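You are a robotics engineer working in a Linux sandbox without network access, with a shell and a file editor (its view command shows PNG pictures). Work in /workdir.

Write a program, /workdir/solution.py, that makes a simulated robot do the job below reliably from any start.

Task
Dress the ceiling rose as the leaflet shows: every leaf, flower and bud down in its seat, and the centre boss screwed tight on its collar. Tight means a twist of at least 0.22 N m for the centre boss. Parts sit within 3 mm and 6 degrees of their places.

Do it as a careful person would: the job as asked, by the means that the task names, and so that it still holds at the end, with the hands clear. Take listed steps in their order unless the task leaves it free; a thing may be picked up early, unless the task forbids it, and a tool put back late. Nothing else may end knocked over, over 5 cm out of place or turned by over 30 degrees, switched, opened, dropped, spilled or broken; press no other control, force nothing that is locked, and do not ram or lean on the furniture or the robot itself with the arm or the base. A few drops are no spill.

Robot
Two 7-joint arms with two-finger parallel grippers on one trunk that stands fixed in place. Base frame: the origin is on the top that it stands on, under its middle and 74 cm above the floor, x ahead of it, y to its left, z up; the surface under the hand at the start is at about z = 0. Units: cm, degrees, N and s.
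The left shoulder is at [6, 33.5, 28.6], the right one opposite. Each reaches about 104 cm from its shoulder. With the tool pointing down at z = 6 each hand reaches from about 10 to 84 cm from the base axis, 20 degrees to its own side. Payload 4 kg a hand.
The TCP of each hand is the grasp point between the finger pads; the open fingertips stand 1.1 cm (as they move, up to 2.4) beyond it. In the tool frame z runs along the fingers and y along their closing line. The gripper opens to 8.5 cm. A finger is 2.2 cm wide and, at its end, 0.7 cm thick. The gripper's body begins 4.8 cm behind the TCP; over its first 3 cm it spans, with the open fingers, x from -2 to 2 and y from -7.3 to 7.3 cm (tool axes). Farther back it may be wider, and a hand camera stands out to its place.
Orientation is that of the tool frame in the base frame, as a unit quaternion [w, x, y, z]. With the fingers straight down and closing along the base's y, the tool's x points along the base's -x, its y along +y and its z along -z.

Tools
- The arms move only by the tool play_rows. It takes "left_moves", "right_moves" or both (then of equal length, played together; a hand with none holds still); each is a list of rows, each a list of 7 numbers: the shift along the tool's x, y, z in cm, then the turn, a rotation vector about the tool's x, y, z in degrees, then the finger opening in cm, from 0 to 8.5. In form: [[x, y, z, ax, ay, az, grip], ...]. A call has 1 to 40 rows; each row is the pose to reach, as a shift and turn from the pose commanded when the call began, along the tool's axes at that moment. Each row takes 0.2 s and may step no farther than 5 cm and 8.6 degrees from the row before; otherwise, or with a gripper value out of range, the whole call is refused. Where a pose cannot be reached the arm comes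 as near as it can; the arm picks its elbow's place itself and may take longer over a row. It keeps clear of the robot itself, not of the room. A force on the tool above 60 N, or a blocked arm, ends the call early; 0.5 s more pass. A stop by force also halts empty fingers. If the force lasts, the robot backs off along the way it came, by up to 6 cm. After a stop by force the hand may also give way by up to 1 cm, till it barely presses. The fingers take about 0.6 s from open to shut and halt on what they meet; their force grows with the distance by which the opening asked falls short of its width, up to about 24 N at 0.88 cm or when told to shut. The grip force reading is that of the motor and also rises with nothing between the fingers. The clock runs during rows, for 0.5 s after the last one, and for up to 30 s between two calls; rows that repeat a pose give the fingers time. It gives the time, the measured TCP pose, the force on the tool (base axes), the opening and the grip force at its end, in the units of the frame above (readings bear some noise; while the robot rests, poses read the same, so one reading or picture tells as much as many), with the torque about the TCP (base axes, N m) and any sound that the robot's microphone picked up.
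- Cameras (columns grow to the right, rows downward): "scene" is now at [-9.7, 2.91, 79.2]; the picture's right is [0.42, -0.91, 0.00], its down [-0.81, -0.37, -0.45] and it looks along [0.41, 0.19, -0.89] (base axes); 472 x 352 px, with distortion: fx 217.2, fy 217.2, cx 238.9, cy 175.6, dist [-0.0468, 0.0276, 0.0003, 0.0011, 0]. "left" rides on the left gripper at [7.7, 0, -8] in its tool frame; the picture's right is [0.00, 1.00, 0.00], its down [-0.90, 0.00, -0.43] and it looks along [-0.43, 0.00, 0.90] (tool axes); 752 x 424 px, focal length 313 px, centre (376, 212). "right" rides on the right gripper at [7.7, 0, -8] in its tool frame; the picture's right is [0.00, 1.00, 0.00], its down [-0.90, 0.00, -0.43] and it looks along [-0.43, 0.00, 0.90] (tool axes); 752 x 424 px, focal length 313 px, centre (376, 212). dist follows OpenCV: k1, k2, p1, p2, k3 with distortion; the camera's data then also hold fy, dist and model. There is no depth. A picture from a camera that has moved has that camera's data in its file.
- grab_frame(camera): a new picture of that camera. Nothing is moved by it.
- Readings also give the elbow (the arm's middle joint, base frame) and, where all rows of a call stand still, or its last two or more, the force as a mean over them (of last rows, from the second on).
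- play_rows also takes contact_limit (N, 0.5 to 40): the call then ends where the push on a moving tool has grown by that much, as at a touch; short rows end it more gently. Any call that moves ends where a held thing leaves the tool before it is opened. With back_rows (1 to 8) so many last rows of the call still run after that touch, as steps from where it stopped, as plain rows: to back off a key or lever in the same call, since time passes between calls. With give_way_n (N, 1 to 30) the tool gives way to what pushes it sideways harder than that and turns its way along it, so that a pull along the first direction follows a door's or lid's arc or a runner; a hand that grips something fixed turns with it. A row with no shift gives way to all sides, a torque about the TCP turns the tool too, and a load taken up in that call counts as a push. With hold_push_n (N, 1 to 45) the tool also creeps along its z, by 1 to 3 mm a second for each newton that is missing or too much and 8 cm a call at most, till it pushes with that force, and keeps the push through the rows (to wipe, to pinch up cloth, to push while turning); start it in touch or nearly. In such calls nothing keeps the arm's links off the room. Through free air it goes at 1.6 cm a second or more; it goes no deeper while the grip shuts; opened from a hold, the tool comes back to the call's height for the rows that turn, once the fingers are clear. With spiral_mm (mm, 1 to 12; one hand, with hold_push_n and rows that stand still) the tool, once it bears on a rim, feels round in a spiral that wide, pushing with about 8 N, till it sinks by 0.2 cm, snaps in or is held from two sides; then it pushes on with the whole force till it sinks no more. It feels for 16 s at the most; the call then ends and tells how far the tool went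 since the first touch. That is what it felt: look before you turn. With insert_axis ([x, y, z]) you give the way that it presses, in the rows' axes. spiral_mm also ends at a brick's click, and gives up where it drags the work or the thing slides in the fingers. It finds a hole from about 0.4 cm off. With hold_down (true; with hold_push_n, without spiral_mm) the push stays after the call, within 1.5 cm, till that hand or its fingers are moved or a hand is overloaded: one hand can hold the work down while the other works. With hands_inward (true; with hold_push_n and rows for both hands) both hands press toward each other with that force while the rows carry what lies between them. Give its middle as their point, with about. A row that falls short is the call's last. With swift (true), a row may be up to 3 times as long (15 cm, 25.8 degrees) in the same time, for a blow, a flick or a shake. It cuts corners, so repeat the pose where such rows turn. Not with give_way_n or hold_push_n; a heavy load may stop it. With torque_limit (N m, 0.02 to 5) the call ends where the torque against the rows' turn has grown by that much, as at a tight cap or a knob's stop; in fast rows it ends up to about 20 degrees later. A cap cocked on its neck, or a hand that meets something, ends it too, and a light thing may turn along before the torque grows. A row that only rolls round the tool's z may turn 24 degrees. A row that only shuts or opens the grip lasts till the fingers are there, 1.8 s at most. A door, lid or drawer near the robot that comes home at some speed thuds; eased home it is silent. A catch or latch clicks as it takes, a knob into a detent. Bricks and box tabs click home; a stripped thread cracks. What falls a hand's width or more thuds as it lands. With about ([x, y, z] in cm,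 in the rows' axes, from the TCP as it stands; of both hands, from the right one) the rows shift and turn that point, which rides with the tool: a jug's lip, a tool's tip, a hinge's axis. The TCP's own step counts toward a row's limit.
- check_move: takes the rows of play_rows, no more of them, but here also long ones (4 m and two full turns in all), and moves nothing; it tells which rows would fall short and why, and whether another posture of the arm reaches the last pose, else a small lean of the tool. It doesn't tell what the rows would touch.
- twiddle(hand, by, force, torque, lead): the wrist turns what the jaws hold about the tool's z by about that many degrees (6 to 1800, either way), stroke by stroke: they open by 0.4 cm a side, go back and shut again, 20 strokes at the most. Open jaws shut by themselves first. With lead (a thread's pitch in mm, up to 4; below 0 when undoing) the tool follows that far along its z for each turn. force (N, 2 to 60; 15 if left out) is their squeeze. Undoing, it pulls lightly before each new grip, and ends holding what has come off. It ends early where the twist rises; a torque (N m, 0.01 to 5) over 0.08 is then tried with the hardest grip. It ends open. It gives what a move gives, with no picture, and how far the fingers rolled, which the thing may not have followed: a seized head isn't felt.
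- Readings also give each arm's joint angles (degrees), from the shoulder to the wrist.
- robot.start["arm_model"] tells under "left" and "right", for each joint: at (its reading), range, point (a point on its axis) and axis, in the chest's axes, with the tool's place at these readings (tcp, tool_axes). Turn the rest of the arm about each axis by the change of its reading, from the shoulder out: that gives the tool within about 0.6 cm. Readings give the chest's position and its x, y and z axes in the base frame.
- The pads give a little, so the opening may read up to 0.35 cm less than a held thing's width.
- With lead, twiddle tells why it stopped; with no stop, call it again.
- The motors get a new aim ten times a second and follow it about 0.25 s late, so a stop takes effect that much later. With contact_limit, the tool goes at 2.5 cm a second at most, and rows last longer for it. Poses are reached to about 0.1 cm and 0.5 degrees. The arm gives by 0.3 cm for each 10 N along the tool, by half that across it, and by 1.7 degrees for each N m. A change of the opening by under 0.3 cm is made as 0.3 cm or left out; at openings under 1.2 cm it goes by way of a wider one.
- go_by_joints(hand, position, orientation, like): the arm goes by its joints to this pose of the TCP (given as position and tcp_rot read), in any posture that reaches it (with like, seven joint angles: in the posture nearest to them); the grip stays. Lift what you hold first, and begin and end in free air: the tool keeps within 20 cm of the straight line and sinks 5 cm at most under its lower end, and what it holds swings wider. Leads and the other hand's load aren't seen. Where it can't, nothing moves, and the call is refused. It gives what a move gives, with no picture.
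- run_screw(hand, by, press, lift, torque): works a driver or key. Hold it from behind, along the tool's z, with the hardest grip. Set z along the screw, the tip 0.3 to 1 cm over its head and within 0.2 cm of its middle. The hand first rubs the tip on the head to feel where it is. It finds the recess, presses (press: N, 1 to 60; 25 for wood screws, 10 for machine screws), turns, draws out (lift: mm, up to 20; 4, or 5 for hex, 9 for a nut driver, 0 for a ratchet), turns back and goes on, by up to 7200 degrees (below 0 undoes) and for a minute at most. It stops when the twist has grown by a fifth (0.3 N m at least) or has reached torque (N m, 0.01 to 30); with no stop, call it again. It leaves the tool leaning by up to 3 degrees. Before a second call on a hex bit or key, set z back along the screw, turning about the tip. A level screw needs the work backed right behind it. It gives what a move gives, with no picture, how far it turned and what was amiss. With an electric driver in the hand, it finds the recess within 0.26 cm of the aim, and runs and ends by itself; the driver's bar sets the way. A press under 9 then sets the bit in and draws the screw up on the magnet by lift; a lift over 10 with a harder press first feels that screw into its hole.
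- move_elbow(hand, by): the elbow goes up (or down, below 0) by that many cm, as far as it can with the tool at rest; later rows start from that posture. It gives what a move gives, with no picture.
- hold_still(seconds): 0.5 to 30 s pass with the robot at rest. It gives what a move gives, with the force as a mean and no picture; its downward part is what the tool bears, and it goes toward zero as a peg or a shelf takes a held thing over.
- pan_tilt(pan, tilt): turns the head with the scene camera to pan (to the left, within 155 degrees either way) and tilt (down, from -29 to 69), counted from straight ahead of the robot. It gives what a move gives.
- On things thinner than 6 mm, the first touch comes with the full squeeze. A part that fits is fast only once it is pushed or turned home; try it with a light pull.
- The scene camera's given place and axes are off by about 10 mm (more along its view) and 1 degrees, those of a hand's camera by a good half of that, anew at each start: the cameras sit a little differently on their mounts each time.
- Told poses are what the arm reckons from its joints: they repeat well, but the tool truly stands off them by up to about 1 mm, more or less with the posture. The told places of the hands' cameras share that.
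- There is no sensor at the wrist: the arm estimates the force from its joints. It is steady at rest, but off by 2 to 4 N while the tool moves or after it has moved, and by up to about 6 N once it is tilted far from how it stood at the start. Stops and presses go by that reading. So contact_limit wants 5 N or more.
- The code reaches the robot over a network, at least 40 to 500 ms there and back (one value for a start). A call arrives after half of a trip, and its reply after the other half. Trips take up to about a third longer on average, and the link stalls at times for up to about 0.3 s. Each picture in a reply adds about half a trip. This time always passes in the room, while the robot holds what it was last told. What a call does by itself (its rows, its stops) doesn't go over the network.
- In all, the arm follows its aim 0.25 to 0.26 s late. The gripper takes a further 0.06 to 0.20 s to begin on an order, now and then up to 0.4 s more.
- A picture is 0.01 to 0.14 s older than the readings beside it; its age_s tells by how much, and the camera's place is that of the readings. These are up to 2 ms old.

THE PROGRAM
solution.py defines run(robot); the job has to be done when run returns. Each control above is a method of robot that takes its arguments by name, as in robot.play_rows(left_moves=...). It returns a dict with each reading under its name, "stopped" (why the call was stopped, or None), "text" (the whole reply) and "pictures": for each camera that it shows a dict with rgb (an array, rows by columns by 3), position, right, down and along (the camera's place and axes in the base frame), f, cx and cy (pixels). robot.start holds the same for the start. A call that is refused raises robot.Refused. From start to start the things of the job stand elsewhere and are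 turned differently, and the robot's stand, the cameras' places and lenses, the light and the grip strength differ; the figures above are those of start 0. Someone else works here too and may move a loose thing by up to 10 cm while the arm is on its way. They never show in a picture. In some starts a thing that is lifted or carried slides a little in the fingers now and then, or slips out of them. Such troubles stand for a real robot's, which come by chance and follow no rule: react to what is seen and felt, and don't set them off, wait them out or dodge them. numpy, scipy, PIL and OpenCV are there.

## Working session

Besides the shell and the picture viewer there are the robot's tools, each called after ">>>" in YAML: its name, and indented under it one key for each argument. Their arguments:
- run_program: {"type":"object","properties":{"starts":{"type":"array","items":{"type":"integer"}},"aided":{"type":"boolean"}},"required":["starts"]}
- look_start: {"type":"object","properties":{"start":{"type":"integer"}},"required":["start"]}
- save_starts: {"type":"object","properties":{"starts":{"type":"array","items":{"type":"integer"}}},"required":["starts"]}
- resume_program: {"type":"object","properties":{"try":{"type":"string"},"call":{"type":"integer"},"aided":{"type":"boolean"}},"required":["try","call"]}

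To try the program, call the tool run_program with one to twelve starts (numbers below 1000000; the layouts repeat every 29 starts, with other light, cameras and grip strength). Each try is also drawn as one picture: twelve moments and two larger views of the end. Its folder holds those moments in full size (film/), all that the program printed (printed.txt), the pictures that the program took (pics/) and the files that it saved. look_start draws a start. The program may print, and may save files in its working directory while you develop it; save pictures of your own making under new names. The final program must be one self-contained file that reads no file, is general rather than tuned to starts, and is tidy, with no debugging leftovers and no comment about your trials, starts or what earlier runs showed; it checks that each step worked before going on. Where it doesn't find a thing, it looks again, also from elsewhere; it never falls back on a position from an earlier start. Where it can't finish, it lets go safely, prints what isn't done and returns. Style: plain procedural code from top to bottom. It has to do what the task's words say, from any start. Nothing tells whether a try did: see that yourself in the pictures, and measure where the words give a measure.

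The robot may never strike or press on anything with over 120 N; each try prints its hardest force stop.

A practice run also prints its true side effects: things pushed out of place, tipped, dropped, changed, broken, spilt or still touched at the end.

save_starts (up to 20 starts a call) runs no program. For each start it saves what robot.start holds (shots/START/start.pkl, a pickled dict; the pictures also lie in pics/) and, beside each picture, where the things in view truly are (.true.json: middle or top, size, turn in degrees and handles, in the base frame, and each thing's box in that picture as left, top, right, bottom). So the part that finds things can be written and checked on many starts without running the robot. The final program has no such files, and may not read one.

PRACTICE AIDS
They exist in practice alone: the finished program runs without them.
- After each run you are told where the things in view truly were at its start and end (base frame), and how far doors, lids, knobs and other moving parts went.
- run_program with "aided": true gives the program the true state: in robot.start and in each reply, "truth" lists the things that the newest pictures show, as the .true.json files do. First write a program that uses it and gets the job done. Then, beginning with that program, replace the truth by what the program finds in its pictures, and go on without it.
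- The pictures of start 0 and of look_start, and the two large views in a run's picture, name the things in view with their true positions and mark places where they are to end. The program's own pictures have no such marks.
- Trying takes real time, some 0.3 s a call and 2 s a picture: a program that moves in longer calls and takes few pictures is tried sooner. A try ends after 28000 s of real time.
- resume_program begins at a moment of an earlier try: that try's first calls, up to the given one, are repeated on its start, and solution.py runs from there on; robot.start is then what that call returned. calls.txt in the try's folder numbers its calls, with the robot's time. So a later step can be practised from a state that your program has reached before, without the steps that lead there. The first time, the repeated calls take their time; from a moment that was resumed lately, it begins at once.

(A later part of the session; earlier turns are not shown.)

```bash
cd /workdir; ls; wc -l src/*; cat build.sh; cat hooks.py
```

```text
ba.py
build.sh
c11.npy
c11i.npy
c11r.npy
collect.py
dev.py
e1.py
e2.py
e3.py
ed.py
ex1.py
ex2.py
ex3.py
ex4.py
exp.sh
fitm.py
geo.py
hooks.py
inh.py
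lg.py
lib0.py
lib1.py
lib2.py
lib3.py
mont.py
pics
ribs.py
runs
sh.py
sheet.py
sheet2.py
shots
solution.py
src
src_v1
start0
t.py
t1.py
t2.py
t3.py
t4.py
tk.py
tr.py
v
  129 src/a_head.py
   96 src/b_arm.py
  194 src/c_pic.py
  275 src/c_qparts.py
  164 src/d_move.py
  208 src/e_world.py
  187 src/f_plan.py
  219 src/g_work.py
   59 src/h_run.py
 1531 total
cd /workdir; cat src/[a-z]_*.py > solution.py; [ "$1" = final ] || cat hooks.py >> solution.py; python3 -c "import ast;ast.parse(open('solution.py').read())"; python3 -m pyflakes solution.py 2>/dev/null | head


import pickle as _pk, time as _tm
np.set_printoptions(precision=2, suppress=True, linewidth=220)
_print = print
def print(*a):
    with open('log.txt', 'a') as f: _print(*a, file=f)
    if str(a[0]).startswith(('END', 'Not')): _print(*a)
class _Spy:
    def __init__(s, r): s.r = r; s.start = r.start; s.Refused = r.Refused; s.last = r.start; s.n = 0; s.calls = 0; s.truth = None; s.tag=''
    def trace(s, name, k, r):
        h = k.get('hand') or ('left' if 'left_moves' in k else 'right')
        want = f"{np.round(k['position'], 1)} {np.round(k['like'])}" if name == 'go_by_joints' else ''
        got = f"{r[h + '_position']} {r[h + '_joint angles']} w{r[h + '_width']} F{r[h + '_ft_force']} {(r['stopped'] or '')[:60]}" if r else 'REFUSED'
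        with open('trace.txt', 'a') as f: _print(s.calls, name[:5], h, want, '->', got, file=f)
    def __getattr__(s, name):
        def f(**k):
            s.calls += 1
            try: r = getattr(s.r, name)(**k)
            except s.Refused as e:
                s.calls -= 1; print('   REFUSED', s.calls, name, str(e)[:150]); s.trace(name, k, None); raise
            if name != 'grab_frame': s.trace(name, k, r)
            if 'truth' in r: s.truth = r['truth']
            if name == 'grab_frame':
                c = k['camera']; p = dict(r['pictures'][c]); p['rgb'] = cv2.imencode('.png', np.ascontiguousarray(p['rgb']))[1].tobytes(); J = _J[0]
                import sys
                _pk.dump({'pic': p, 'hand': c, 'truth': r.get('truth'), 'call': s.calls, 'mount': J.mount.get(c), 'rose': J.rose.get(c), 'why': sys._getframe(2).f_code.co_name, 'wall': J.wall, 'held': J.held, 'plan': getattr(J, 'plan', None),
                          'loose': J.loose, 'seated': J.seated, 'fixtures': J.fixtures,
                          'last': {a: b for a, b in s.last.items() if a not in ('pictures', 'truth', 'text', 'arm_model')}}, open(f'p{s.n:03d}.pkl', 'wb')); s.n += 1
            elif 'left_position' in r:
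                s.last = r
                odd = {a: b for a, b in r.items() if not a.startswith(('left_', 'right_', 'chest', 'head', 't', 'pictures', 'stopped')) and 'allow' not in a and 'so far' not in a}
                if (r['stopped'] and 'as much as was asked' not in r['stopped'] and 'two sides' not in r['stopped']) or odd: print('   NOTE', s.calls, name, r['stopped'], str(odd)[:200])
            return r
        return f
_J = []
_begin = begin
def begin(robot):
    _J.append(_begin(robot)); return _J[-1]
def _wrap(name, before=None, after=None):
    old = globals()[name]
    def f(*a, **k):
        if before: before(*a, **k)
        r = old(*a, **k)
        if after: after(r, *a, **k)
        return r
    globals()[name] = f
def _true(xy):
    T = _J[0].robot.truth
    if not T: return ''
    if min(np.hypot(t['centre'][0] - xy[0], t['centre'][1] - xy[1]) for t in T) > 2: return ''
    t = min(T, key=lambda t: np.hypot(t['centre'][0] - xy[0], t['centre'][1] - xy[1]))
    return f"true {t['name'][8:]} d{np.array(t['centre'][:2]) - xy[:2]} z{t['foot_top_z'][0]} tilt{t['tilt']}"
def _mv(job, p):
    job.plan = p
    _pk.dump({k: v for k, v in vars(job).items() if k not in ('robot', 'reading')}, open(f'job{job.robot.calls:04d}.pkl', 'wb'))
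    print(f"MOVE c{job.robot.calls} p{job.robot.n} t{job.reading['t']:.0f} {p.part.kind}{p.part.turns or ''}{'>%d' % p.turns if p.part.turns else ''} {p.hand} {p.place[:2,3].round(1)} pitch{p.hold.pitch} w{p.hold.width} -> {p.seat[1] if p.seat else p.goal[:2,3].round()} s{p.score:.1f}")
_wrap('make_move', _mv)
_wrap('pick_up', None, lambda r, job, p: r or print('   PICK FAILED', job.robot.calls, opening(job, p.hand)))
_wrap('lower', None, lambda r, job, *a: print(f"   sink {r:.2f} w{opening(job, job.held.hand)}"))
_wrap('look_about', lambda job, h, p: print('   LOOK ABOUT', job.robot.calls, job.robot.n, p[:3, 3]), lambda r, job, *a: print('   loose', len(job.loose), 'seated', len(job.seated)))
_wrap('look_round', None, lambda r, job: print('ROUND', job.robot.calls, ' '.join(f"{k}{sum(p.kind == k for p in job.loose)}" for k in ORDER)))
_wrap('travel', None, lambda r, job, h, g: r or print('   TRAVEL FAILED', job.robot.calls, h, g[:3, 3]))
_wrap('find_way', None, lambda r, job, h, g, **k: r is None or len(r) == 1 or print('   via', len(r) - 1))
_wrap('rose_in', None, lambda r, job, h, s: setattr(job, 'dr', r) or (r is job.rose[h] and print('   NO LOCAL ROSE')))
_LF = []
_wrap('fit_part', None, lambda r, shots, part, re: _LF.__setitem__(slice(None), [part]))
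def _sits(r, shot, rose, seat):
    import sys
    if sys._getframe(2).f_code.co_name == 'put_in_seat': print(f"   sits {r < .27} {r:.2f} {_LF[0].score:.2f} {_true((rose @ seat_poses(seat[0])[seat[1]])[:3,3])}")
_wrap('seat_miss', None, _sits)
_wrap('look_at_rose', None, lambda r, job: print('   AT ROSE', job.robot.calls, job.robot.n, 'seated', len(job.seated), 'strays', [(p.kind, p.turns, p.place[:2, 3].round(1), round(p.score, 2)) for p in job.loose if on_rose(p)], 'missing', missing(job)))
_wrap('feel_into_seat', None, lambda r, job, t: print(f"   felt {r} {tool_pose(job, job.held.hand)[2, 3] - t[2, 3]:.2f}"))
_wrap('catch_thread', None, lambda r, job, t: print(f"   caught {r} {tool_pose(job, job.held.hand)[2, 3] - t[2, 3]:.2f}"))
_wrap('recognise', None, lambda r, shots, p: None if r.turns == p.turns and r.score > .8 and (is_round(r) or between(p.place, r.place)[0, 0] > .8) else print(f"   seen {r.kind} {p.turns}>{r.turns} {r.place[:2, 3].round(1)} {r.score:.2f} {r.misfit:.3f} {_true(r.place[:3, 3])}"))
_run = run
def run(robot):
    _J.clear(); _t = _tm.process_time(); spy = _Spy(robot)
    try:
        if 'experiment' in globals(): experiment(spy)
        else: _run(spy)
    finally: print('END', spy.calls, spy.n, spy.last['t'], 'seated', len(_J[0].seated), 'cpu', round(_tm.process_time() - _t))
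def restore(spy, blob):
    import base64
    job = SimpleNamespace(**_pk.loads(base64.b64decode(blob))); job.robot = spy; _J.append(job)
    job.reading = spy.hold_still(seconds=0.5)
    return job
```

```bash
cd /workdir; cat src/a_*.py src/b_*.py src/c_pic.py 2>/dev/null
```

```text
"""Dress the ceiling rose in the leaflet's order: collar, boss, buds, leaves, flowers.

Lengths are in cm and angles in degrees. A pose is a 4 x 4 matrix in the base frame.
"""
from types import SimpleNamespace

import cv2
import numpy as np
from scipy.ndimage import gaussian_filter1d, map_coordinates
from scipy.optimize import least_squares
from scipy.spatial.transform import Rotation

HANDS = ("left", "right")
SHOULDER = {"left": np.array([6, 33, 28.57]), "right": np.array([6, -33, 28.57])}
JOINT_SIGN = {"left": np.array([-1, 1, 1, 1, 1, 1, 1]), "right": np.array([1, 1, -1, 1, -1, 1, -1])}
JOINT_LIMIT = np.array([170, 120, 170, 145, 168, 113, 166])
UPPER_ARM, FOREARM, WRIST_TO_TCP = 42.08, 31.44, 30.95
OPEN = 8.5
HIGH = 34.0  # a TCP height that clears everything on the table

ROSE_RADIUS, PLATE_HALF, PLATE_TOP, FLOOR, RIM_TOP, STUD_TOP = 14.0, 15.0, 0.6, 2.6, 3.0, 4.8
SEAT_RING = {"bud": (6.4, 0), "leaf": (9.0, 30), "flower": (11.0, 0)}  # radius, first angle
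HEIGHT = {"collar": 1.4, "boss": 5.0, "bud": 2.6, "leaf": 2.0, "flower": 2.0}
RIM_HALF_WIDTH = 0.1
ROSE_TO_WALL = 44.0
TWIST, PITCH = 0.32, 1.4  # the twist that the boss is tightened to (N m), and its thread (mm)
LEAFLET_HALF_WIDTH, LEAFLET_DEPTH, LEAFLET_HEIGHT = 21.1, 14.0, 26.3  # a tent: half its width, foot to ridge, ridge

ORDER = ("collar", "boss", "bud", "leaf", "flower")
WIDTH = {"collar": 5.6, "boss": 3.55, "bud": 1.8, "leaf": 4.0, "flower": 3.4}
LEAF_LENGTH = 7.6
# Where the pads meet a standing part (x, z), and how high the fingertips stay over its foot.
PINCH = {"collar": (0, 0.7, 0.3), "boss": (0, 2.0, 1.1), "bud": (0, 0.85, 0.55), "leaf": (0.62, 0.85, 0.55),
         "flower": (0, 0.85, 0.55)}


class Unfinished(Exception):
    """The job cannot be carried on."""


class Dropped(Exception):
    """The part has left the fingers."""


# ---------------------------------------------------------------- geometry

def shift(x=0.0, y=0.0, z=0.0):
    pose = np.eye(4)
    pose[:3, 3] = x, y, z
    return pose


def turn(x=0.0, y=0.0, z=0.0):
    pose = np.eye(4)
    pose[:3, :3] = cv2.Rodrigues(np.radians([x, y, z]))[0]
    return pose


def offset(six):
    return shift(*six[:3]) @ turn(*six[3:6])


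def six_of(pose):
    return np.r_[pose[:3, 3], Rotation.from_matrix(pose[:3, :3]).as_rotvec(degrees=True)]


def between(a, b):
    """Pose b as seen from pose a."""
    return np.linalg.solve(a, b)


def apply(pose, points):
    return np.asarray(points) @ pose[:3, :3].T + pose[:3, 3]


def wrap(angle):
    return (angle + 180) % 360 - 180


def bearing(vector):
    return np.degrees(np.arctan2(vector[1], vector[0]))


def ring(radius, count):
    angles = np.arange(count) * 2 * np.pi / count
    return radius * np.c_[np.cos(angles), np.sin(angles)]


def mirrored(half):
    return np.r_[half, np.array(half)[::-1] * [1, -1]]


def level(points, z):
    return np.c_[points, np.broadcast_to(z, len(points))]


def apart(a, b):
    """Distance of two poses along the table."""
    return np.hypot(*(a[:2, 3] - b[:2, 3]))


def lean(pose):
    """Angle between a pose's z axis and straight up."""
    return np.degrees(np.arccos(np.clip(pose[2, 2], -1, 1)))


def flat(pose, z):
    """The pose set level at height z."""
    return shift(*pose[:2, 3], z) @ turn(z=bearing(pose[:, 0]))


def tool_down(yaw, pitch=0.0):
    """Fingers down and the camera looking toward yaw; a positive pitch swings the fingers that way."""
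    return turn(z=yaw) @ turn(y=180 - pitch)


def lathe(*profile):
    return np.concatenate([level(ring(radius, 24), z) for radius, z in profile])


# Each part stands on z = 0 of its own frame; a leaf's tip points along x. The boss's brass foot is left out.
LEAF = mirrored([(-3.8, 0.49), (-1.63, 1.5), (0.62, 2.0), (2.21, 1.61), (3.8, 0.27)])
SHAPE = {"collar": lathe((2.81, 0), (2.81, 0.95), (2.69, 1.21), (1.5, 1.4)),
         "boss": lathe((1.3, 0.75), (1.54, 0.96), (1.81, 1.6), (1.81, 2.35), (1.73, 3.1), (1.36, 3.74), (0.3, 4.7)),
         "bud": lathe((0.9, 0), (0.92, 1.11), (0.74, 1.77), (0.6, 2.09), (0.21, 2.47)),
         "leaf": np.r_[level(1.012 * LEAF, 0), level(1.012 * LEAF, 1.1), level([(-1.6, 0), (0.6, 0), (2.2, 0), (3.85, 0)], (1.8, 2, 1.8, 1.35))],
         "flower": lathe((1.7, 0), (1.71, 1.07), (1.56, 1.44), (0.3, 2))}
RIM = {"bud": ring(1.235, 10), "flower": ring(2.02, 12),
       "leaf": mirrored([(-4.06, 0.69), (-1.69, 1.77), (0.53, 2.28), (2.3, 1.84), (4.04, 0.39)])}


# ---------------------------------------------------------------- the arms' shape and reach

def forward(hand, joints):
    """The tool's pose and the elbow's place at these joint angles."""
    q = joints
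    upper = shift(*SHOULDER[hand]) @ turn(z=q[0]) @ turn(y=q[1]) @ turn(z=q[2]) @ shift(z=UPPER_ARM)
    wrist = upper @ turn(y=q[3]) @ shift(z=FOREARM) @ turn(z=q[4]) @ turn(y=q[5]) @ turn(z=q[6] + 180)
    return wrist @ shift(z=WRIST_TO_TCP), upper[:3, 3]


def wrist_from_shoulder(hand, pose):
    return pose[:3, 3] - WRIST_TO_TCP * pose[:3, 2] - SHOULDER[hand]


def in_reach(hand, pose):
    wrist = wrist_from_shoulder(hand, pose)
    return 25.3 < np.linalg.norm(wrist) < 72.6 and np.hypot(*wrist[:2]) > 12


def posture(hand, pose, like=np.zeros(7)):
    """Joint angles that reach the pose with the elbow straight up, or None."""
    if not in_reach(hand, pose):
        return None
    wrist = wrist_from_shoulder(hand, pose)
    span = np.linalg.norm(wrist)
    bend = np.degrees(np.arccos((span**2 - UPPER_ARM**2 - FOREARM**2) / (2 * UPPER_ARM * FOREARM)))
    rise = np.degrees(np.arccos((span**2 + UPPER_ARM**2 - FOREARM**2) / (2 * UPPER_ARM * span)))
    arm = [bearing(wrist), np.degrees(np.arccos(wrist[2] / span)) - rise, 0, bend]
    rest = between(turn(z=arm[0]) @ turn(y=arm[1] + bend), pose)
    roll, fold, spin = bearing(rest[:, 2]), lean(rest), bearing([rest[2, 0], -rest[2, 1]])
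    options = [np.r_[arm, roll, fold, spin], np.r_[arm, wrap(roll + 180), -fold, wrap(spin + 180)]]
    options = [q for q in options if (np.abs(q) < JOINT_LIMIT).all()]
    return min(options, key=lambda q: abs(q[4] - like[4]), default=None)


def fingertip(width):
    """How far the fingertips stand beyond the TCP at this opening."""
    return 5.7 * np.sqrt(1 - (width / 11.4 - 0.091) ** 2) - 3.23


def finger_balls(width):
    """Balls (x, y, z, radius) in the tool's frame that fill the two fingers."""
    tip, inner = fingertip(width), width / 2
    one = [(x, inner + 0.35, tip - 0.35, 0.35) for x in (-0.75, 0, 0.75)]
    one += [(x, inner + 0.65, tip - back, 0.65) for x in (-0.45, 0.45) for back in (1.35, 2.2, 3.1)]
    one += [(0, inner + 1.2, tip - 4.2, 1.3), (0, inner + 1.9, tip - 5.6, 1.8), (0, 5.2, -6.3, 2.1)]
    return np.r_[one, np.array(one) * [1, -1, 1, 1]]


def hand_balls(width):
    """The same for fingers, palm, cameras and wrist."""
    body = [(0, 2, -6.9, 2.1), (0, -2, -6.9, 2.1), (0, 0, -12, 3.9), (-3.9, 0, -10, 2), (4.6, 0, -10.5, 2),
            (8.2, 0, -9.8, 2.3), (5.9, 2.7, -15.5, 2.5), (5.9, -2.7, -15.5, 2.5)]
    return np.r_[finger_balls(width), body, [(0, 0, -back, 4.8) for back in (17, 22, 27, 32)]]


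def balls_at(pose, balls):
    return np.c_[apply(pose, balls[:, :3]), balls[:, 3]]


def arm_balls(hand, pose, joints, balls):
    """The hand's balls at this pose together with those of the arm."""
    wrist, elbow = apply(pose, [0, 0, -WRIST_TO_TCP]), forward(hand, joints)[1]
    links = np.r_[np.linspace(wrist, elbow, 6)[1:], np.linspace(elbow, SHOULDER[hand], 7)[1:4]]
    return np.r_[balls_at(pose, balls), level(links, 4.8)]


def spacing(balls, posts):
    """How far each ball is beside and above each post (x, y, radius, top)."""
    beside = np.hypot(balls[:, None, 0] - posts[:, 0], balls[:, None, 1] - posts[:, 1])
    return beside - balls[:, 3:] - posts[:, 2], balls[:, 2:3] - balls[:, 3:] - posts[:, 3]


def clearance(balls, posts):
    return np.maximum(*spacing(balls, posts)).min(initial=np.inf)


def lift_needed(balls, posts, aside, over):
    """How far the balls must rise to be so far over each post that they are not so far aside of."""
    beside, above = spacing(balls, posts)
    return max(0.0, over - np.where(beside < aside, above, np.inf).min())


def park_pose(hand):
    side = np.sign(SHOULDER[hand][1])
    return shift(*SHOULDER[hand][:2], HIGH + 3) @ turn(z=75 * side) @ shift(32) @ tool_down(180)


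def robot_posts(hand):
    """The mast, this arm's own base and the other arm where it is parked."""
    other = HANDS[hand == "left"]
    mast = [(0, 0, 5.2, 5), (5, 0, 3.2, 11), (0, 0, 3.5, 85), (-5, 0, 3.5, 85), (-10, 0, 4, 85)]
    parked = np.linspace(SHOULDER[other][:2], park_pose(other)[:2, 3], 5)
    return np.r_[mast, [(*SHOULDER[hand][:2], 5.5, 36)], [(x, y, 6.5, 75) for x, y in parked]]


# ---------------------------------------------------------------- pictures

def make_shot(picture, mount, hand_in_view):
    """A picture with its camera's corrected pose, and the pixels that the hand's balls leave free."""
    rgb, focal, centre = picture["rgb"], picture["f"], np.array([picture["cx"], picture["cy"]])
    if "dist" in picture:
        lens = np.array([[focal, 0, centre[0]], [0, picture["fy"], centre[1]], [0, 0, 1]])
        rgb = cv2.undistort(np.ascontiguousarray(rgb), lens, np.array(picture["dist"], float))
    told = shift(*picture["position"])
    told[:3, :3] = Rotation.from_matrix(np.c_[picture["right"], picture["down"], picture["along"]]).as_matrix()
    red, green, blue = cv2.split(cv2.GaussianBlur(rgb.astype(np.float32), (0, 0), 0.6) + 3)
    tint = cv2.GaussianBlur(blue, (0, 0), 0.8) / cv2.GaussianBlur(red, (0, 0), 0.8)
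    white = np.log((red + green + blue) / 3 * np.minimum(tint / 0.7, 1) ** 2 + 2)
    shot = SimpleNamespace(told=told, pose=told @ mount, focal=focal, centre=centre - 0.5, red=red, tint=tint,
                           white=white, pale=2 * np.log(tint.clip(0.45, 0.8)), free=np.ones(red.shape, np.uint8))
    for *place, radius in hand_in_view:
        depth = apply(np.linalg.inv(shot.pose), place)[2]
        if depth > 2:
            pixel = project(shot, np.array(place)).round().astype(int)
            cv2.circle(shot.free, pixel.tolist(), int(focal * (1.15 * radius + 0.2) / depth), 0, -1)
    return shot


def whiteness(shot, z):
    """The image that best tells a part at this height from its ground: on the rose, colour alone does."""
    return shot.pale if z > PLATE_TOP else shot.white


def project(shot, points):
    local = (points - shot.pose[:3, 3]) @ shot.pose[:3, :3]
    return shot.centre + shot.focal * local[..., :2] / np.maximum(local[..., 2:], 0.05)


def back_project(shot, pixels, z):
    """Where the rays through these pixels meet the level z."""
    rays = level((np.reshape(pixels, (-1, 2)) - shot.centre) / shot.focal, 1) @ shot.pose[:3, :3].T
    return shot.pose[:3, 3] + rays * (z - shot.pose[2, 3]) / np.minimum(rays[:, 2:], -0.02)


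def sample(image, pixels):
    """The image's values at these pixels, 0 outside it."""
    return map_coordinates(image, [pixels[..., 1], pixels[..., 0]], np.float32, order=1)


def in_view(shot, pixels):
    return sample(shot.free, pixels) > 0.99


def floor_grid(middle, half, step, z):
    along = np.arange(-half, half + step / 2, step)
    return np.stack(np.broadcast_arrays(middle[0] + along[:, None], middle[1] + along, z), -1)


def peaks(scores):
    """Place of each row's greatest score, to a fraction of a column, and that score (0 at a row's end)."""
    best = scores.argmax(1)
    inner = np.clip(best, 1, scores.shape[1] - 2)
    before, top, after = (scores[np.arange(len(scores)), inner + k] for k in (-1, 0, 1))
    fraction = (before - after) / np.minimum(2 * (before - 2 * top + after), -1e-9)
    return inner + np.clip(fraction, -0.5, 0.5), np.where(best == inner, top, 0)


def mark_misses(shot, pose, marks):
    """Marks are (points of a model, directions in the picture, pixels): how many pixels each is off."""
    points, normals, pixels = marks
    return ((project(shot, apply(pose, points)) - pixels) * normals).sum(1)


def solve(misses, first, slack, noise):
    """The numbers that leave the least misses, each held to zero within about its slack."""
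    slack = np.array(slack, float)

    def residuals(scaled):
        miss = misses((scaled - 1) * slack) / noise
        return np.r_[miss / (1 + (miss / 2) ** 2) ** 0.25, 2 * (scaled - 1)]
    return (least_squares(residuals, first / slack + 1, method="lm", ftol=1e-4, diff_step=1e-4).x - 1) * slack


# ---------------------------------------------------------------- the rose

def seat_poses(kind):
    """The places of one kind of part, in the frame of the rose."""
    if kind in ("collar", "boss"):
        return [shift(z=FLOOR + (kind == "boss") * HEIGHT["collar"])]
    radius, first = SEAT_RING[kind]
    return [turn(z=first + 60 * k) @ shift(radius, 0, FLOOR) for k in range(6)]


def rim_pieces():
    """Both ends of short straight pieces along the middle of every rim's top, and each piece's seat number."""
    pieces, owners = [], []
    for number, (kind, seat) in enumerate((kind, seat) for kind in RIM for seat in seat_poses(kind)):
        points = apply(seat, level(RIM[kind], RIM_TOP - FLOOR))
        for a, b in zip(points, np.roll(points, -1, 0)):
            cuts = np.linspace(a, b, 2 + int(np.linalg.norm(b - a) / 1.3))
            pieces += zip(cuts[:-1], cuts[1:])
            owners += [number] * (len(cuts) - 1)
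    return np.array(pieces), np.array(owners)


def ochre(shot):
    return ((shot.tint < 0.62) & (shot.red > 40) & (shot.free > 0)).astype(np.float32)


def find_disc(shot, middle, half):
    """The middle of the ochre disc, or None."""
    grid = floor_grid(middle, half + 17, 0.5, FLOOR)
    radius = np.linalg.norm(floor_grid((0, 0), 17, 0.5, 0), axis=2)
    inside, around = radius < ROSE_RADIUS, (radius > 15) & (radius < 17)
    kernel = (inside - 2.0 * around) / inside.sum()
    score = cv2.filter2D(sample(ochre(shot), project(shot, grid)), -1, kernel, borderType=cv2.BORDER_CONSTANT)
    return grid.reshape(-1, 3)[score.argmax(), :2] if score.max() > 0.45 else None


def find_rims(shot, middle):
    """A first pose of the rose, from the dark lines that the rims draw."""
    grid = floor_grid(middle, 17, 0.2, RIM_TOP - 0.2)
    pixels = project(shot, grid)
    light = np.log(sample(shot.red, pixels) + 5)
    usable = cv2.erode(sample(ochre(shot), pixels), np.ones((5, 5)))
    dark = (cv2.GaussianBlur(light, (0, 0), 2.5) - cv2.GaussianBlur(light, (0, 0), 1)) * usable
    found = []
    for yaw in range(-30, 30, 2):
        drawing = np.zeros((141, 141), np.float32)
        cv2.polylines(drawing, (apply(turn(z=yaw), rim_pieces()[0])[..., 1::-1] / 0.2 + 70.5).astype(np.int32), False, 1)
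        match = cv2.matchTemplate(dark, cv2.GaussianBlur(drawing, (0, 0), 1), cv2.TM_CCORR)
        _, score, _, (column, row) = cv2.minMaxLoc(match)
        found.append((score, *grid[row + 70, column + 70, :2], yaw))
    _, x, y, yaw = max(found)
    return shift(x, y) @ turn(z=yaw)


def rim_shading(offsets, slant):
    """How the brightness runs across a rim: its top, the wall that faces the camera, the shade at its foot."""
    wall = slant[:, None] * (RIM_TOP - FLOOR)
    before, behind = offsets - RIM_HALF_WIDTH, -offsets - RIM_HALF_WIDTH
    floor = -0.24 * np.exp(-np.where(offsets > 0, before - wall, behind + wall).clip(0) / 0.3)
    on_wall = -0.2 - 0.28 * before / (wall + 0.05)
    return np.where(np.abs(offsets) < RIM_HALF_WIDTH, 0, np.where((before > 0) & (before < wall), on_wall, floor))


def rim_marks(shot, rose, reach):
    """Where the rims lie in the picture. Over a wide reach all pieces of a seat decide together."""
    step, span, steps = 0.025, 24, round(reach / 0.025)
    pieces, owners = rim_pieces()
    along, middle = pieces[:, 1] - pieces[:, 0], pieces.mean(1)
    across = np.cross(along, [0, 0, 1]) / np.linalg.norm(along, axis=1, keepdims=True)
    sight = between(rose, shot.pose)[:3, 3] - middle
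    slant = (sight * across).sum(1) / sight[:, 2]
    across *= np.where(slant < 0, -1, 1)[:, None]
    spots = middle[:, None] + along[:, None] * np.linspace(-0.3, 0.3, 7)[:, None]
    offsets = np.arange(-span - steps, span + steps + 1) * step
    pixels = project(shot, apply(rose, spots[:, :, None] + across[:, None, None] * offsets[:, None]))
    seen = gaussian_filter1d(np.log(sample(shot.red, pixels).mean(1) + 5), 1, order=1, mode="nearest").clip(-0.1, 0.1)
    fine = rim_shading(np.arange(-5 * span, 5 * span + 1) * step / 5, np.abs(slant))
    wanted = gaussian_filter1d(fine, 10, order=1, mode="nearest")[:, ::5]
    wanted /= np.linalg.norm(wanted, axis=1, keepdims=True)
    scores = np.einsum("pok,pk->po", np.lib.stride_tricks.sliding_window_view(seen, 2 * span + 1, 1), wanted)
    clear = sample(ochre(shot), pixels[:, :, steps + 10:-steps - 10]).mean((1, 2)) > 0.8
    place, strength = peaks(scores)
    if reach > 0.15:
        moves = floor_grid((0, 0), 0.7 * reach, 2 * step, 0).reshape(-1, 3)
        for members in ((owners == number) & clear for number in np.unique(owners)):
            columns = (across[members] @ moves.T / step + steps).round().astype(int)
            votes = np.take_along_axis(scores[members], columns, 1).sum(0)
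            place[members], strength[members] = columns[:, votes.argmax()], votes.max() / (members.sum() + 6)
    good = clear & (strength > 0.025)
    ends = project(shot, apply(rose, pieces[good]))
    normals = (ends[:, 1] - ends[:, 0])[:, ::-1] * [1, -1]
    found = middle + across * ((place - steps) * step)[:, None]
    return middle[good], normals / np.linalg.norm(normals, axis=1, keepdims=True), project(shot, apply(rose, found[good]))


def fit_rose(shot, rose, slack, reaches):
    """The rose's pose as this one picture shows it, and the marks that agree with it."""
    change = np.zeros(6)
    for reach in reaches:
        marks = rim_marks(shot, rose @ offset(change), reach)
        change = solve(lambda six: mark_misses(shot, rose @ offset(six), marks), change, slack, 0.3 + 3 * reach)
    agree = np.abs(mark_misses(shot, rose @ offset(change), marks)) < 1.5
    return rose @ offset(change), tuple(column[agree] for column in marks)


def fit_mount(shots, marks, rose):
    """The camera's true seat on the hand and the rose's pose, from views of the rose all round."""
    def misses(numbers):
        for shot in shots:
            shot.pose = shot.told @ offset(numbers)
        pose = rose @ shift(*numbers[6:8]) @ turn(*numbers[8:])
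        return np.concatenate([mark_misses(shot, pose, seen) for shot, seen in zip(shots, marks)])
    numbers = solve(misses, np.zeros(11), (1.5, 1.5, 1.5, 1.2, 1.2, 1.2, 5, 5, 0.1, 0.1, 5), 1.0)
    return offset(numbers), rose @ shift(*numbers[6:8]) @ turn(z=numbers[10])
```

```bash
cd /workdir; cat src/c_qparts.py src/d_move.py
```

```text
# ---------------------------------------------------------------- the loose parts

def resting(kind, turns):
    """How a part rests after so many quarter turns about y: on its foot, on its side or on its face."""
    if turns == 0:
        return np.eye(4)
    return shift(z=(WIDTH if turns == 1 else HEIGHT)[kind] / 2) @ turn(y=90 * turns) @ turn(z=90) @ shift(z=-HEIGHT[kind] / 2)


def new_part(kind, place, turns=0):
    """A part whose pose is place @ rest: place is level, rest is the way it stands or lies there."""
    rest = resting(kind, turns)
    return SimpleNamespace(kind=kind, place=place, turns=turns, rest=rest, points=apply(rest, SHAPE[kind]), score=0.0, misfit=1.0)


def on_rose(part):
    return part.place[2, 3] > PLATE_TOP


def is_round(part):
    return part.kind != "leaf" and part.turns != 1


def outline(shot, pose, points, count=60):
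    """Points along the outline of a convex model in the picture, with outward directions and pixels."""
    pixels = project(shot, apply(pose, points))
    corners = cv2.convexHull(pixels.astype(np.float32), returnPoints=False)[:, 0]
    corners = np.r_[corners, corners[0]]
    edges = np.diff(pixels[corners], axis=0)
    lengths = np.linalg.norm(edges, axis=1) + 1e-9
    run = np.interp((np.arange(count) + 0.5) / count * lengths.sum(), np.r_[0, lengths.cumsum()], np.arange(len(corners)))
    edge, share = run.astype(int), run[:, None] % 1
    spots = points[corners[edge]] * (1 - share) + points[corners[edge + 1]] * share
    return spots, edges[edge, ::-1] * [1, -1] / lengths[edge, None], project(shot, apply(pose, spots))


def pixels_per_cm(shot, pose):
    return shot.focal / max(2.0, between(shot.pose, pose)[2, 3])


def outline_marks(shot, pose, points, reach):
    """Where the white ends, within reach cm of the model's outline."""
    spots, normals, pixels = outline(shot, pose, points)
    half = 1.5 + reach * pixels_per_cm(shot, pose)
    offsets = np.arange(-half, half + 0.01, 0.5)
    lines = pixels[:, None] + normals[:, None] * offsets[:, None]
    white = whiteness(shot, pose[2, 3])
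    across = np.stack([sample(white, lines + k * normals[:, None, ::-1] * [1, -1]) for k in (-1, 0, 1)]).mean(0)
    fall = -gaussian_filter1d(np.exp(0.5 * (across - across.mean())), 1.5, order=1, mode="nearest") * 4
    place, strength = peaks(np.where(fall > 0, fall, 0) * (1 + 0.3 * offsets / half))
    good = (strength > 0.06) & in_view(shot, lines).all(1)
    return spots[good], normals[good], (pixels + normals * (0.5 * place - half)[:, None])[good]


def contrast(shot, pose, points):
    """How well a white thing on darker ground fills this outline (0 to 1), and the share of it in view."""
    _, normals, pixels = outline(shot, pose, points)
    step = normals * (1.2 + 0.12 * pixels_per_cm(shot, pose))
    seen = in_view(shot, pixels - step) & in_view(shot, pixels + step)
    white = whiteness(shot, pose[2, 3])
    drop = sample(white, pixels - step) - sample(white, pixels + step)
    return (drop[seen] / 0.6).clip(-0.3, 1).sum() / max(1, seen.sum()), seen.mean()


def brass_seen(shot, part):
    """How much of the boss's foot shows as brass (0 to 1)."""
    pixels = project(shot, apply(part.place @ part.rest, lathe((1.1, 0.1), (1.1, 0.4))))
    return min(1, 5 * (sample(shot.tint, pixels) < 0.55)[in_view(shot, pixels)].sum() / len(pixels))


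def rate_part(shots, part):
    scores = []
    for shot in shots:
        score, share = contrast(shot, part.place, part.points)
        if part.kind == "boss" and part.turns == 1:
            score += 0.25 * brass_seen(shot, part) - 0.15
        if share > 0.6:
            scores.append(score - 0.3 * (1 - share))
    part.score = np.mean(sorted(scores)[-3:]) if scores else 0.0


def fit_part(shots, part, reaches):
    """Move the part over its level till its outline lies on the edges in these pictures."""
    for reach in reaches:
        marks = [outline_marks(shot, part.place, part.points, reach) for shot in shots]

        def moved(numbers):
            return part.place @ shift(*numbers[:2]) @ turn(z=numbers[2])

        def misses(numbers):
            pose = moved(numbers)
            return np.concatenate([mark_misses(shot, pose, seen) for shot, seen in zip(shots, marks)])
        part.place = moved(solve(misses, np.zeros(3), (2, 2, 0.01 if is_round(part) else 30), 0.7))
    rate_part(shots, part)
    gaps = np.concatenate([mark_misses(shot, part.place, outline_marks(shot, part.place, part.points, 0.4))
                           / pixels_per_cm(shot, part.place) for shot in shots])
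    part.misfit = np.abs(gaps).mean() if len(gaps) > 8 else 1.0


def merit(part):
    """How well a fitted part explains its pictures; one that has toppled must do so more clearly."""
    return part.score - 5 * part.misfit - 0.06 * (part.turns > 0)


def recognise(shots, part):
    """Of all the ways in which this part may rest about here, the one that the pictures bear out best."""
    first = new_part(part.kind, part.place, part.turns)
    fit_part(shots, first, (0.7, 0.4, 0.2, 0.15))
    others = []
    for turns in range(3 if part.kind in ("leaf", "flower") else 2):
        options = [new_part(part.kind, first.place @ turn(z=spin), turns) for spin in range(0, 360, 30)]
        for option in options:
            rate_part(shots, option)
        others += options[:1] if is_round(options[0]) else sorted(options, key=lambda option: -option.score)[:2]
    if part.kind == "leaf":  # a wall in the shade is as dark as the table
        others += [SimpleNamespace(**{**vars(other), "points": other.points[other.points[:, 2] > 0.5]}) for other in others[:2]]
    for other in others:
        fit_part(shots, other, (0.7, 0.4, 0.2, 0.15))
    clear = [other for other in others if other.turns == first.turns or other.score > 0.85 or first.score < 0.5]
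    best = max(clear, key=merit)
    return best if merit(best) > merit(first) + 0.06 else first


def white_patches(shot, ground):
    """Middle, direction, length and width of each white patch that might be a part on ground of this height."""
    z = ground + 1.3
    step = min(0.25, 0.008 * (shot.pose[2, 3] - z))
    grid = floor_grid(shot.pose[:2, 3] + shot.pose[:2, 2] * 0.5 * shot.pose[2, 3], 1.3 * (shot.pose[2, 3] - z), step, z)
    pixels = project(shot, grid)
    seen = in_view(shot, pixels)
    white = cv2.GaussianBlur(sample(whiteness(shot, ground), pixels), (0, 0), 0.15 / step)
    window = np.ones((int(7 / step) | 1,) * 2, np.uint8)
    above = (white - cv2.dilate(cv2.erode(np.where(cv2.erode(np.uint8(seen), window[:9, :9]), white, 9), window), window)) * seen
    patches = []
    for threshold in (0.7, 0.95, 1.2):
        for contour in cv2.findContours(np.uint8(above > threshold), cv2.RETR_EXTERNAL, cv2.CHAIN_APPROX_SIMPLE)[0]:
            m = cv2.moments(contour)
            if 1 < m["m00"] * step**2 < 45:
                spread, axes = np.linalg.eigh(np.array([[m["mu02"], m["mu11"]], [m["mu11"], m["mu20"]]]) / m["m00"])
                middle = grid[0, 0, :2] + step * np.array([m["m01"], m["m10"]]) / m["m00"]
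                patches.append((middle, bearing(axes[:, 1]), *(4 * step * np.sqrt(spread[::-1].clip(0)))))
    return patches


def guesses(shot):
    """The parts that the white patches on the table might be."""
    for middle, yaw, length, width in white_patches(shot, 0):
        place = shift(*middle) @ turn(z=yaw)
        if width < 2.6 and length < 4:
            yield new_part("bud", place)
        if 2.2 < width < 4.5 and length < 5.5:
            yield from (new_part("flower", place), new_part("boss", place))
        if 4.5 < width and length < 7.5:
            yield new_part("collar", place)
        if 2.5 < width < 5.3 and 5.3 < length < 9:
            yield from (new_part("leaf", place @ turn(z=flip)) for flip in (0, 180))
        if 2.8 < width < 4.8 and 3.4 < length < 6.3:
            options = [new_part("boss", place @ turn(z=spin), 1) for spin in range(0, 360, 30)]
            yield max(options, key=lambda part: brass_seen(shot, part) + contrast(shot, part.place, part.points)[0])


def alike(a, b):
    """Whether two parts are the same in kind, in the way they rest and in direction, and nearly in place."""
    turned = abs(bearing(between(a.place, b.place)[:, 0])) > 30 and not is_round(a)
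    return (a.kind, a.turns) == (b.kind, b.turns) and apart(a.place, b.place) < 0.7 and not turned


def with_best(known, tried, least):
    """The known parts and the best of the tried ones that stand clear of them."""
    parts = list(known)
    for part in sorted(tried, key=merit, reverse=True):
        if part.score > least and all(apart(part.place, other.place) > 2.8 for other in parts):
            parts.append(part)
    return parts


def find_parts(shots, shows, known):
    """Parts besides the known ones; shows(shot, place) tells whether a picture shows that place on the table."""
    tried = []
    for part in (part for shot in shots for part in guesses(shot) if shows(shot, part.place)):
        if not any(alike(part, other) for other in tried) and all(apart(part.place, other.place) > 1.5 for other in known):
            fit_part([shot for shot in shots if shows(shot, part.place)], part, (0.7, 0.4, 0.2))
            tried.append(part)
    return with_best(known, tried, 0.7)


def find_strays(shots, shows, known, kinds, z):
    """The same for parts of these kinds that rest in any way on the level z."""
    tried, taken = [], [part.place for part in known]
    for shot in shots if kinds else []:
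        for middle, yaw, length, _ in white_patches(shot, z):
            place = shift(*middle, z) @ turn(z=yaw)
            if length < 9 and shows(shot, place) and all(apart(place, other) > 1.5 for other in taken):
                taken.append(place)
                tried += [recognise([view for view in shots if shows(view, place)], new_part(kind, place)) for kind in kinds]
    return with_best(known, tried, 0.55 if z else 0.75)


def part_posts(part):
    """Posts (x, y, radius, top) that enclose the part."""
    if part.turns:
        x, y, top = np.abs(part.points).max(0)
        radius = min(x, y)
        posts = [(k * (x - 0.8 * radius) * (x > y + 0.1), k * (y - 0.8 * radius) * (y > x + 0.1), radius, top) for k in (-1, 0, 1)]
    elif part.kind == "leaf":
        posts = [(-3.1, 0, 0.85, 1.6), (-1.5, 0, 1.55, 2), (0.6, 0, 2, 2), (2.2, 0, 1.6, 1.9)]
    else:
        posts = [(0, 0, WIDTH[part.kind] / 2, 0.8 * HEIGHT[part.kind]), (0, 0, WIDTH[part.kind] / 4, HEIGHT[part.kind])]
    posts = np.array(posts, float)
    return np.c_[apply(part.place, level(posts[:, :2], 0))[:, :2], posts[:, 2], posts[:, 3] + part.place[2, 3]]


def part_balls(part):
    """Balls, in the frame of the part's place, that cover its underside."""
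    return level(cv2.convexHull(part.points[:, :2].astype(np.float32))[::2, 0], 0.3) @ np.eye(3, 4) + [0, 0, 0, 0.3]


# ---------------------------------------------------------------- the leaflet and other things that stay

def least_white(shots, grid):
    """For each spot of the table, how much whiter than the table it is in the picture that shows it darkest."""
    layers = []
    for shot in shots:
        pixels = project(shot, grid)
        seen = in_view(shot, pixels) & (np.linalg.norm(grid - shot.pose[:3, 3], axis=2) < 1.7 * shot.pose[2, 3])
        white = sample(shot.white, pixels)
        layers.append(np.where(seen, white - np.percentile(white[seen], 25), np.inf))
    return np.nan_to_num(np.min(layers, 0), posinf=0).astype(np.float32)


def find_leaflet(white, grid):
    """The middle of the leaflet's lower edge, with x pointing to its back, or None."""
    spots, found = floor_grid((0, 0), 25, 0.5, 0), []
    for yaw in range(-40, 41):
        x, y, _ = np.moveaxis(apply(turn(z=-yaw), spots), 2, 0)
        inside = (x > 0) & (x < 1.5) & (np.abs(y) < LEAFLET_HALF_WIDTH)
        outside = (np.abs(x + 0.25) < 1.75) & (np.abs(y) < LEAFLET_HALF_WIDTH + 3) & ~inside
        score = cv2.filter2D(white.clip(0, 1), -1, inside / inside.sum() - outside / outside.sum())
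        found.append((score.max(), *grid.reshape(-1, 3)[score.argmax(), :2], yaw))
    score, x, y, yaw = max(found)
    return shift(x, y) @ turn(z=yaw) if score > 0.45 else None


def leaflet_posts(leaflet):
    posts = []
    for x, radius in ((0.7, 1), (2.2, 1.2), (4, 1.5), (6.2, 1.8), (9, 2.2), (13, 3), (18, 4), (24, 4)):
        side = LEAFLET_HALF_WIDTH + 1 - radius
        top = min(LEAFLET_HEIGHT, 1 + x * LEAFLET_HEIGHT / LEAFLET_DEPTH)
        posts += [(*apply(leaflet, (x, y, 0))[:2], radius, top) for y in np.linspace(-side, side, int(1.4 * side / radius) + 2)]
    return np.array(posts)


def decor_posts(white, grid):
    """Posts on white things that are larger than any part."""
    solid = cv2.morphologyEx(np.uint8(white > 0.85), cv2.MORPH_CLOSE, np.ones((3, 3)))
    solid = cv2.morphologyEx(solid, cv2.MORPH_OPEN, cv2.getStructuringElement(cv2.MORPH_ELLIPSE, (15, 15)))
    spots = grid[::4, ::4][solid[::4, ::4] > 0]
    return np.c_[spots[:, :2], np.full(len(spots), 2.0), np.full(len(spots), 4.5)]


def wall_posts(middle):
    """The wall behind the table, as one very wide post."""
    return np.array([(middle[0] + ROSE_TO_WALL + 5000, middle[1], 5000, 300)])


def rose_posts(rose):
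    """The disc with its rims, the stud and the plate's corners."""
    posts = [(0, 0, ROSE_RADIUS, FLOOR), (0, 0, 0.4, STUD_TOP)] + [(x, y, 4.5, RIM_TOP) for x, y in ring(9.5, 24)]
    for quarter in range(4):
        edge = apply(turn(z=90 * quarter), level([(PLATE_HALF - 1.3, y) for y in np.linspace(-13.7, 13.7, 15)], 0))
        posts += [(x, y, 1.5, PLATE_TOP) for x, y, _ in edge]
    posts = np.array(posts)
    return np.c_[apply(rose, level(posts[:, :2], 0))[:, :2], posts[:, 2:]]


# ---------------------------------------------------------------- moving

def call(job, control, **arguments):
    """Run one of the robot's controls. True if it ran to its end."""
    job.reading = getattr(job.robot, control)(**arguments)
    if job.held is not None and opening(job, job.held.hand) < job.held.width - 0.9:
        raise Dropped
    return not job.reading["stopped"] and not any("out of reach" in key for key in job.reading)


def tool_pose(job, hand):
    w, x, y, z = job.reading[hand + "_tcp_rot"]
    pose = shift(*job.reading[hand + "_position"])
    pose[:3, :3] = Rotation.from_quat([x, y, z, w]).as_matrix()
    return pose


def joint_angles(job, hand):
    return np.array(job.reading[hand + "_joint angles"]) * JOINT_SIGN[hand]


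def opening(job, hand):
    return job.reading[hand + "_width"]


def play(job, hand, steps, **options):
    rows = [[*map(float, step), float(job.grip[hand])] for step in steps]
    return call(job, "play_rows", **{hand + "_moves": rows}, **options)


def set_grip(job, hand, width):
    job.grip[hand] = min(width, OPEN)
    play(job, hand, np.zeros((3, 6)))


def slide(job, hand, goal, pace=3.0, **options):
    """Move the tool straight to the goal, pace cm a row. True if it got there unhindered."""
    step = six_of(between(tool_pose(job, hand), goal))
    count = int(min(38, 1 + max(np.linalg.norm(step[:3]) / pace, np.linalg.norm(step[3:]) / 8)))
    return play(job, hand, [step * min(1, row / count) for row in range(1, count + 3)], **options)


def home_in(job, hand, goal):
    """Slide to the goal and take out what the arm falls short by."""
    for _ in range(4):
        if not slide(job, hand, goal, pace=2.0):
            return False
        if apart(tool_pose(job, hand), goal) < 0.035:
            break
    return True


def route(hand, start, first, goal, balls, posts, aside):
    """Stops (pose, joints) from the start to the goal, each only as high as the things on the way ask for; or None."""
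    last = posture(hand, goal, first)
    if last is None:
        return None
    legs = int(1 + (np.abs(last - first) / [14, 12, 20, 16, 25, 25, 50]).max())
    misses = [end[:3, 3] - forward(hand, q)[0][:3, 3] for end, q in ((start, first), (goal, last))]
    samples, lifts = [], []
    for t in np.linspace(0, 1, 6 * legs + 1):
        joints = first + (last - first) * t
        pose = shift(*(misses[0] * (1 - t) + misses[1] * t)) @ forward(hand, joints)[0]
        pose[2, 3] = start[2, 3] * (1 - t) + goal[2, 3] * t
        samples.append((pose, joints))
        lifts.append(lift_needed(arm_balls(hand, pose, joints, balls), posts, aside, 1.2))
        if lifts[-1] > 22 or pose[2, 3] + lifts[-1] > HIGH + 12:
            return None
    stops = []
    for index in range(0, len(samples), 6):
        pose, joints = samples[index]
        lift = max(lifts[max(0, index - 6):index + 7])
        raised = [shift(z=lift + more) @ pose for more in (0, 1.5, 3, 6)]
        raised = [up for up in raised if index == 0 or in_reach(hand, up)]
        if not raised:
            return None
        exact = posture(hand, raised[0], joints)
        stops.append((raised[0], exact if exact is not None and np.abs(exact - joints)[[2, 4, 6]].max() < 15 else joints))
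    return stops + [(goal, last)]


def stopovers(job, hand, start, goal):
    """Lists of poses to go by, the simplest first: none, one out in the open, or one off each end."""
    def off(pose):
        return shift(*job.random.uniform((-12, -12, 2), (16, 12, 18))) @ pose @ shift(z=-job.random.uniform(0, 10))

    def in_the_open():
        swing, reach, z = job.random.uniform((-40, 32, 10), (60, 50, HIGH))
        return shift(*SHOULDER[hand][:2], z) @ turn(z=swing * np.sign(SHOULDER[hand][1])) @ shift(reach) @ tool_down(180)
    yield []
    for _ in range(25):
        yield from ([off(goal)], [off(start)], [in_the_open()])
    for _ in range(60):
        yield from ([off(start), off(goal)], [off(start), in_the_open(), off(goal)])


def go_by_joints(job, hand, pose, joints):
    x, y, z, w = Rotation.from_matrix(pose[:3, :3]).as_quat().tolist()
    try:
        return call(job, "go_by_joints", hand=hand, position=pose[:3, 3].tolist(), orientation=[w, x, y, z],
                    like=(joints * JOINT_SIGN[hand]).tolist())
    except job.robot.Refused:
        return False


def follow(job, hand, stops):
    """Straight up to the first stop, by the joints to the last but one, straight down to the last."""
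    if stops[0][0][2, 3] > tool_pose(job, hand)[2, 3] + 0.2 and not slide(job, hand, stops[0][0]):
        return False
    if not all(go_by_joints(job, hand, pose, joints) for pose, joints in stops[1:-1]):
        return False
    return stops[-2][0][2, 3] < stops[-1][0][2, 3] + 0.1 or slide(job, hand, stops[-1][0])


def find_way(job, hand, goal, detour):
    """Routes that lead the tool and what it holds to the goal one after the other, or None."""
    start, first, last = tool_pose(job, hand), joint_angles(job, hand), posture(hand, goal)
    if last is None:
        return None
    balls = np.r_[hand_balls(opening(job, hand)), job.held.balls if job.held else np.zeros((0, 4))]
    posts = np.r_[obstacles(job, hand), [(0, 0, 300, HEIGHT["bud"])]]
    ends = np.r_[arm_balls(hand, start, first, balls), arm_balls(hand, goal, last, balls)]
    aside = min(1.5, clearance(ends, posts[posts[:, 3] > 30]) - 0.3)
    for poses in stopovers(job, hand, start, goal):
        if (detour and not poses) or any(posture(hand, pose) is None for pose in poses):
            continue
        routes, here = [], (start, first)
        for pose in poses + [goal]:
            routes.append(route(hand, *here, pose, balls, posts, np.where(posts[:, 3] > 30, aside, 1.5)))
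            if routes[-1] is None:
                break
            here = routes[-1][-1]
        else:
            return routes
    return None


def travel(job, hand, goal):
    """Take the tool over everything to the goal. True if it got there."""
    job.parked.discard(hand)
    for attempt in range(3):
        routes = find_way(job, hand, goal, detour=attempt > 0)
        if routes is None:
            return False
        if all(follow(job, hand, stops) for stops in routes):
            return True
    return False


def park(job, hand):
    if hand not in job.parked:
        if not travel(job, hand, park_pose(hand)):
            raise Unfinished(f"the {hand} arm could not get out of the way")
        job.parked.add(hand)


def hand_at_work(job):
    return HANDS["left" in job.parked]


def use(job, hand):
    park(job, HANDS[hand == "left"])
```

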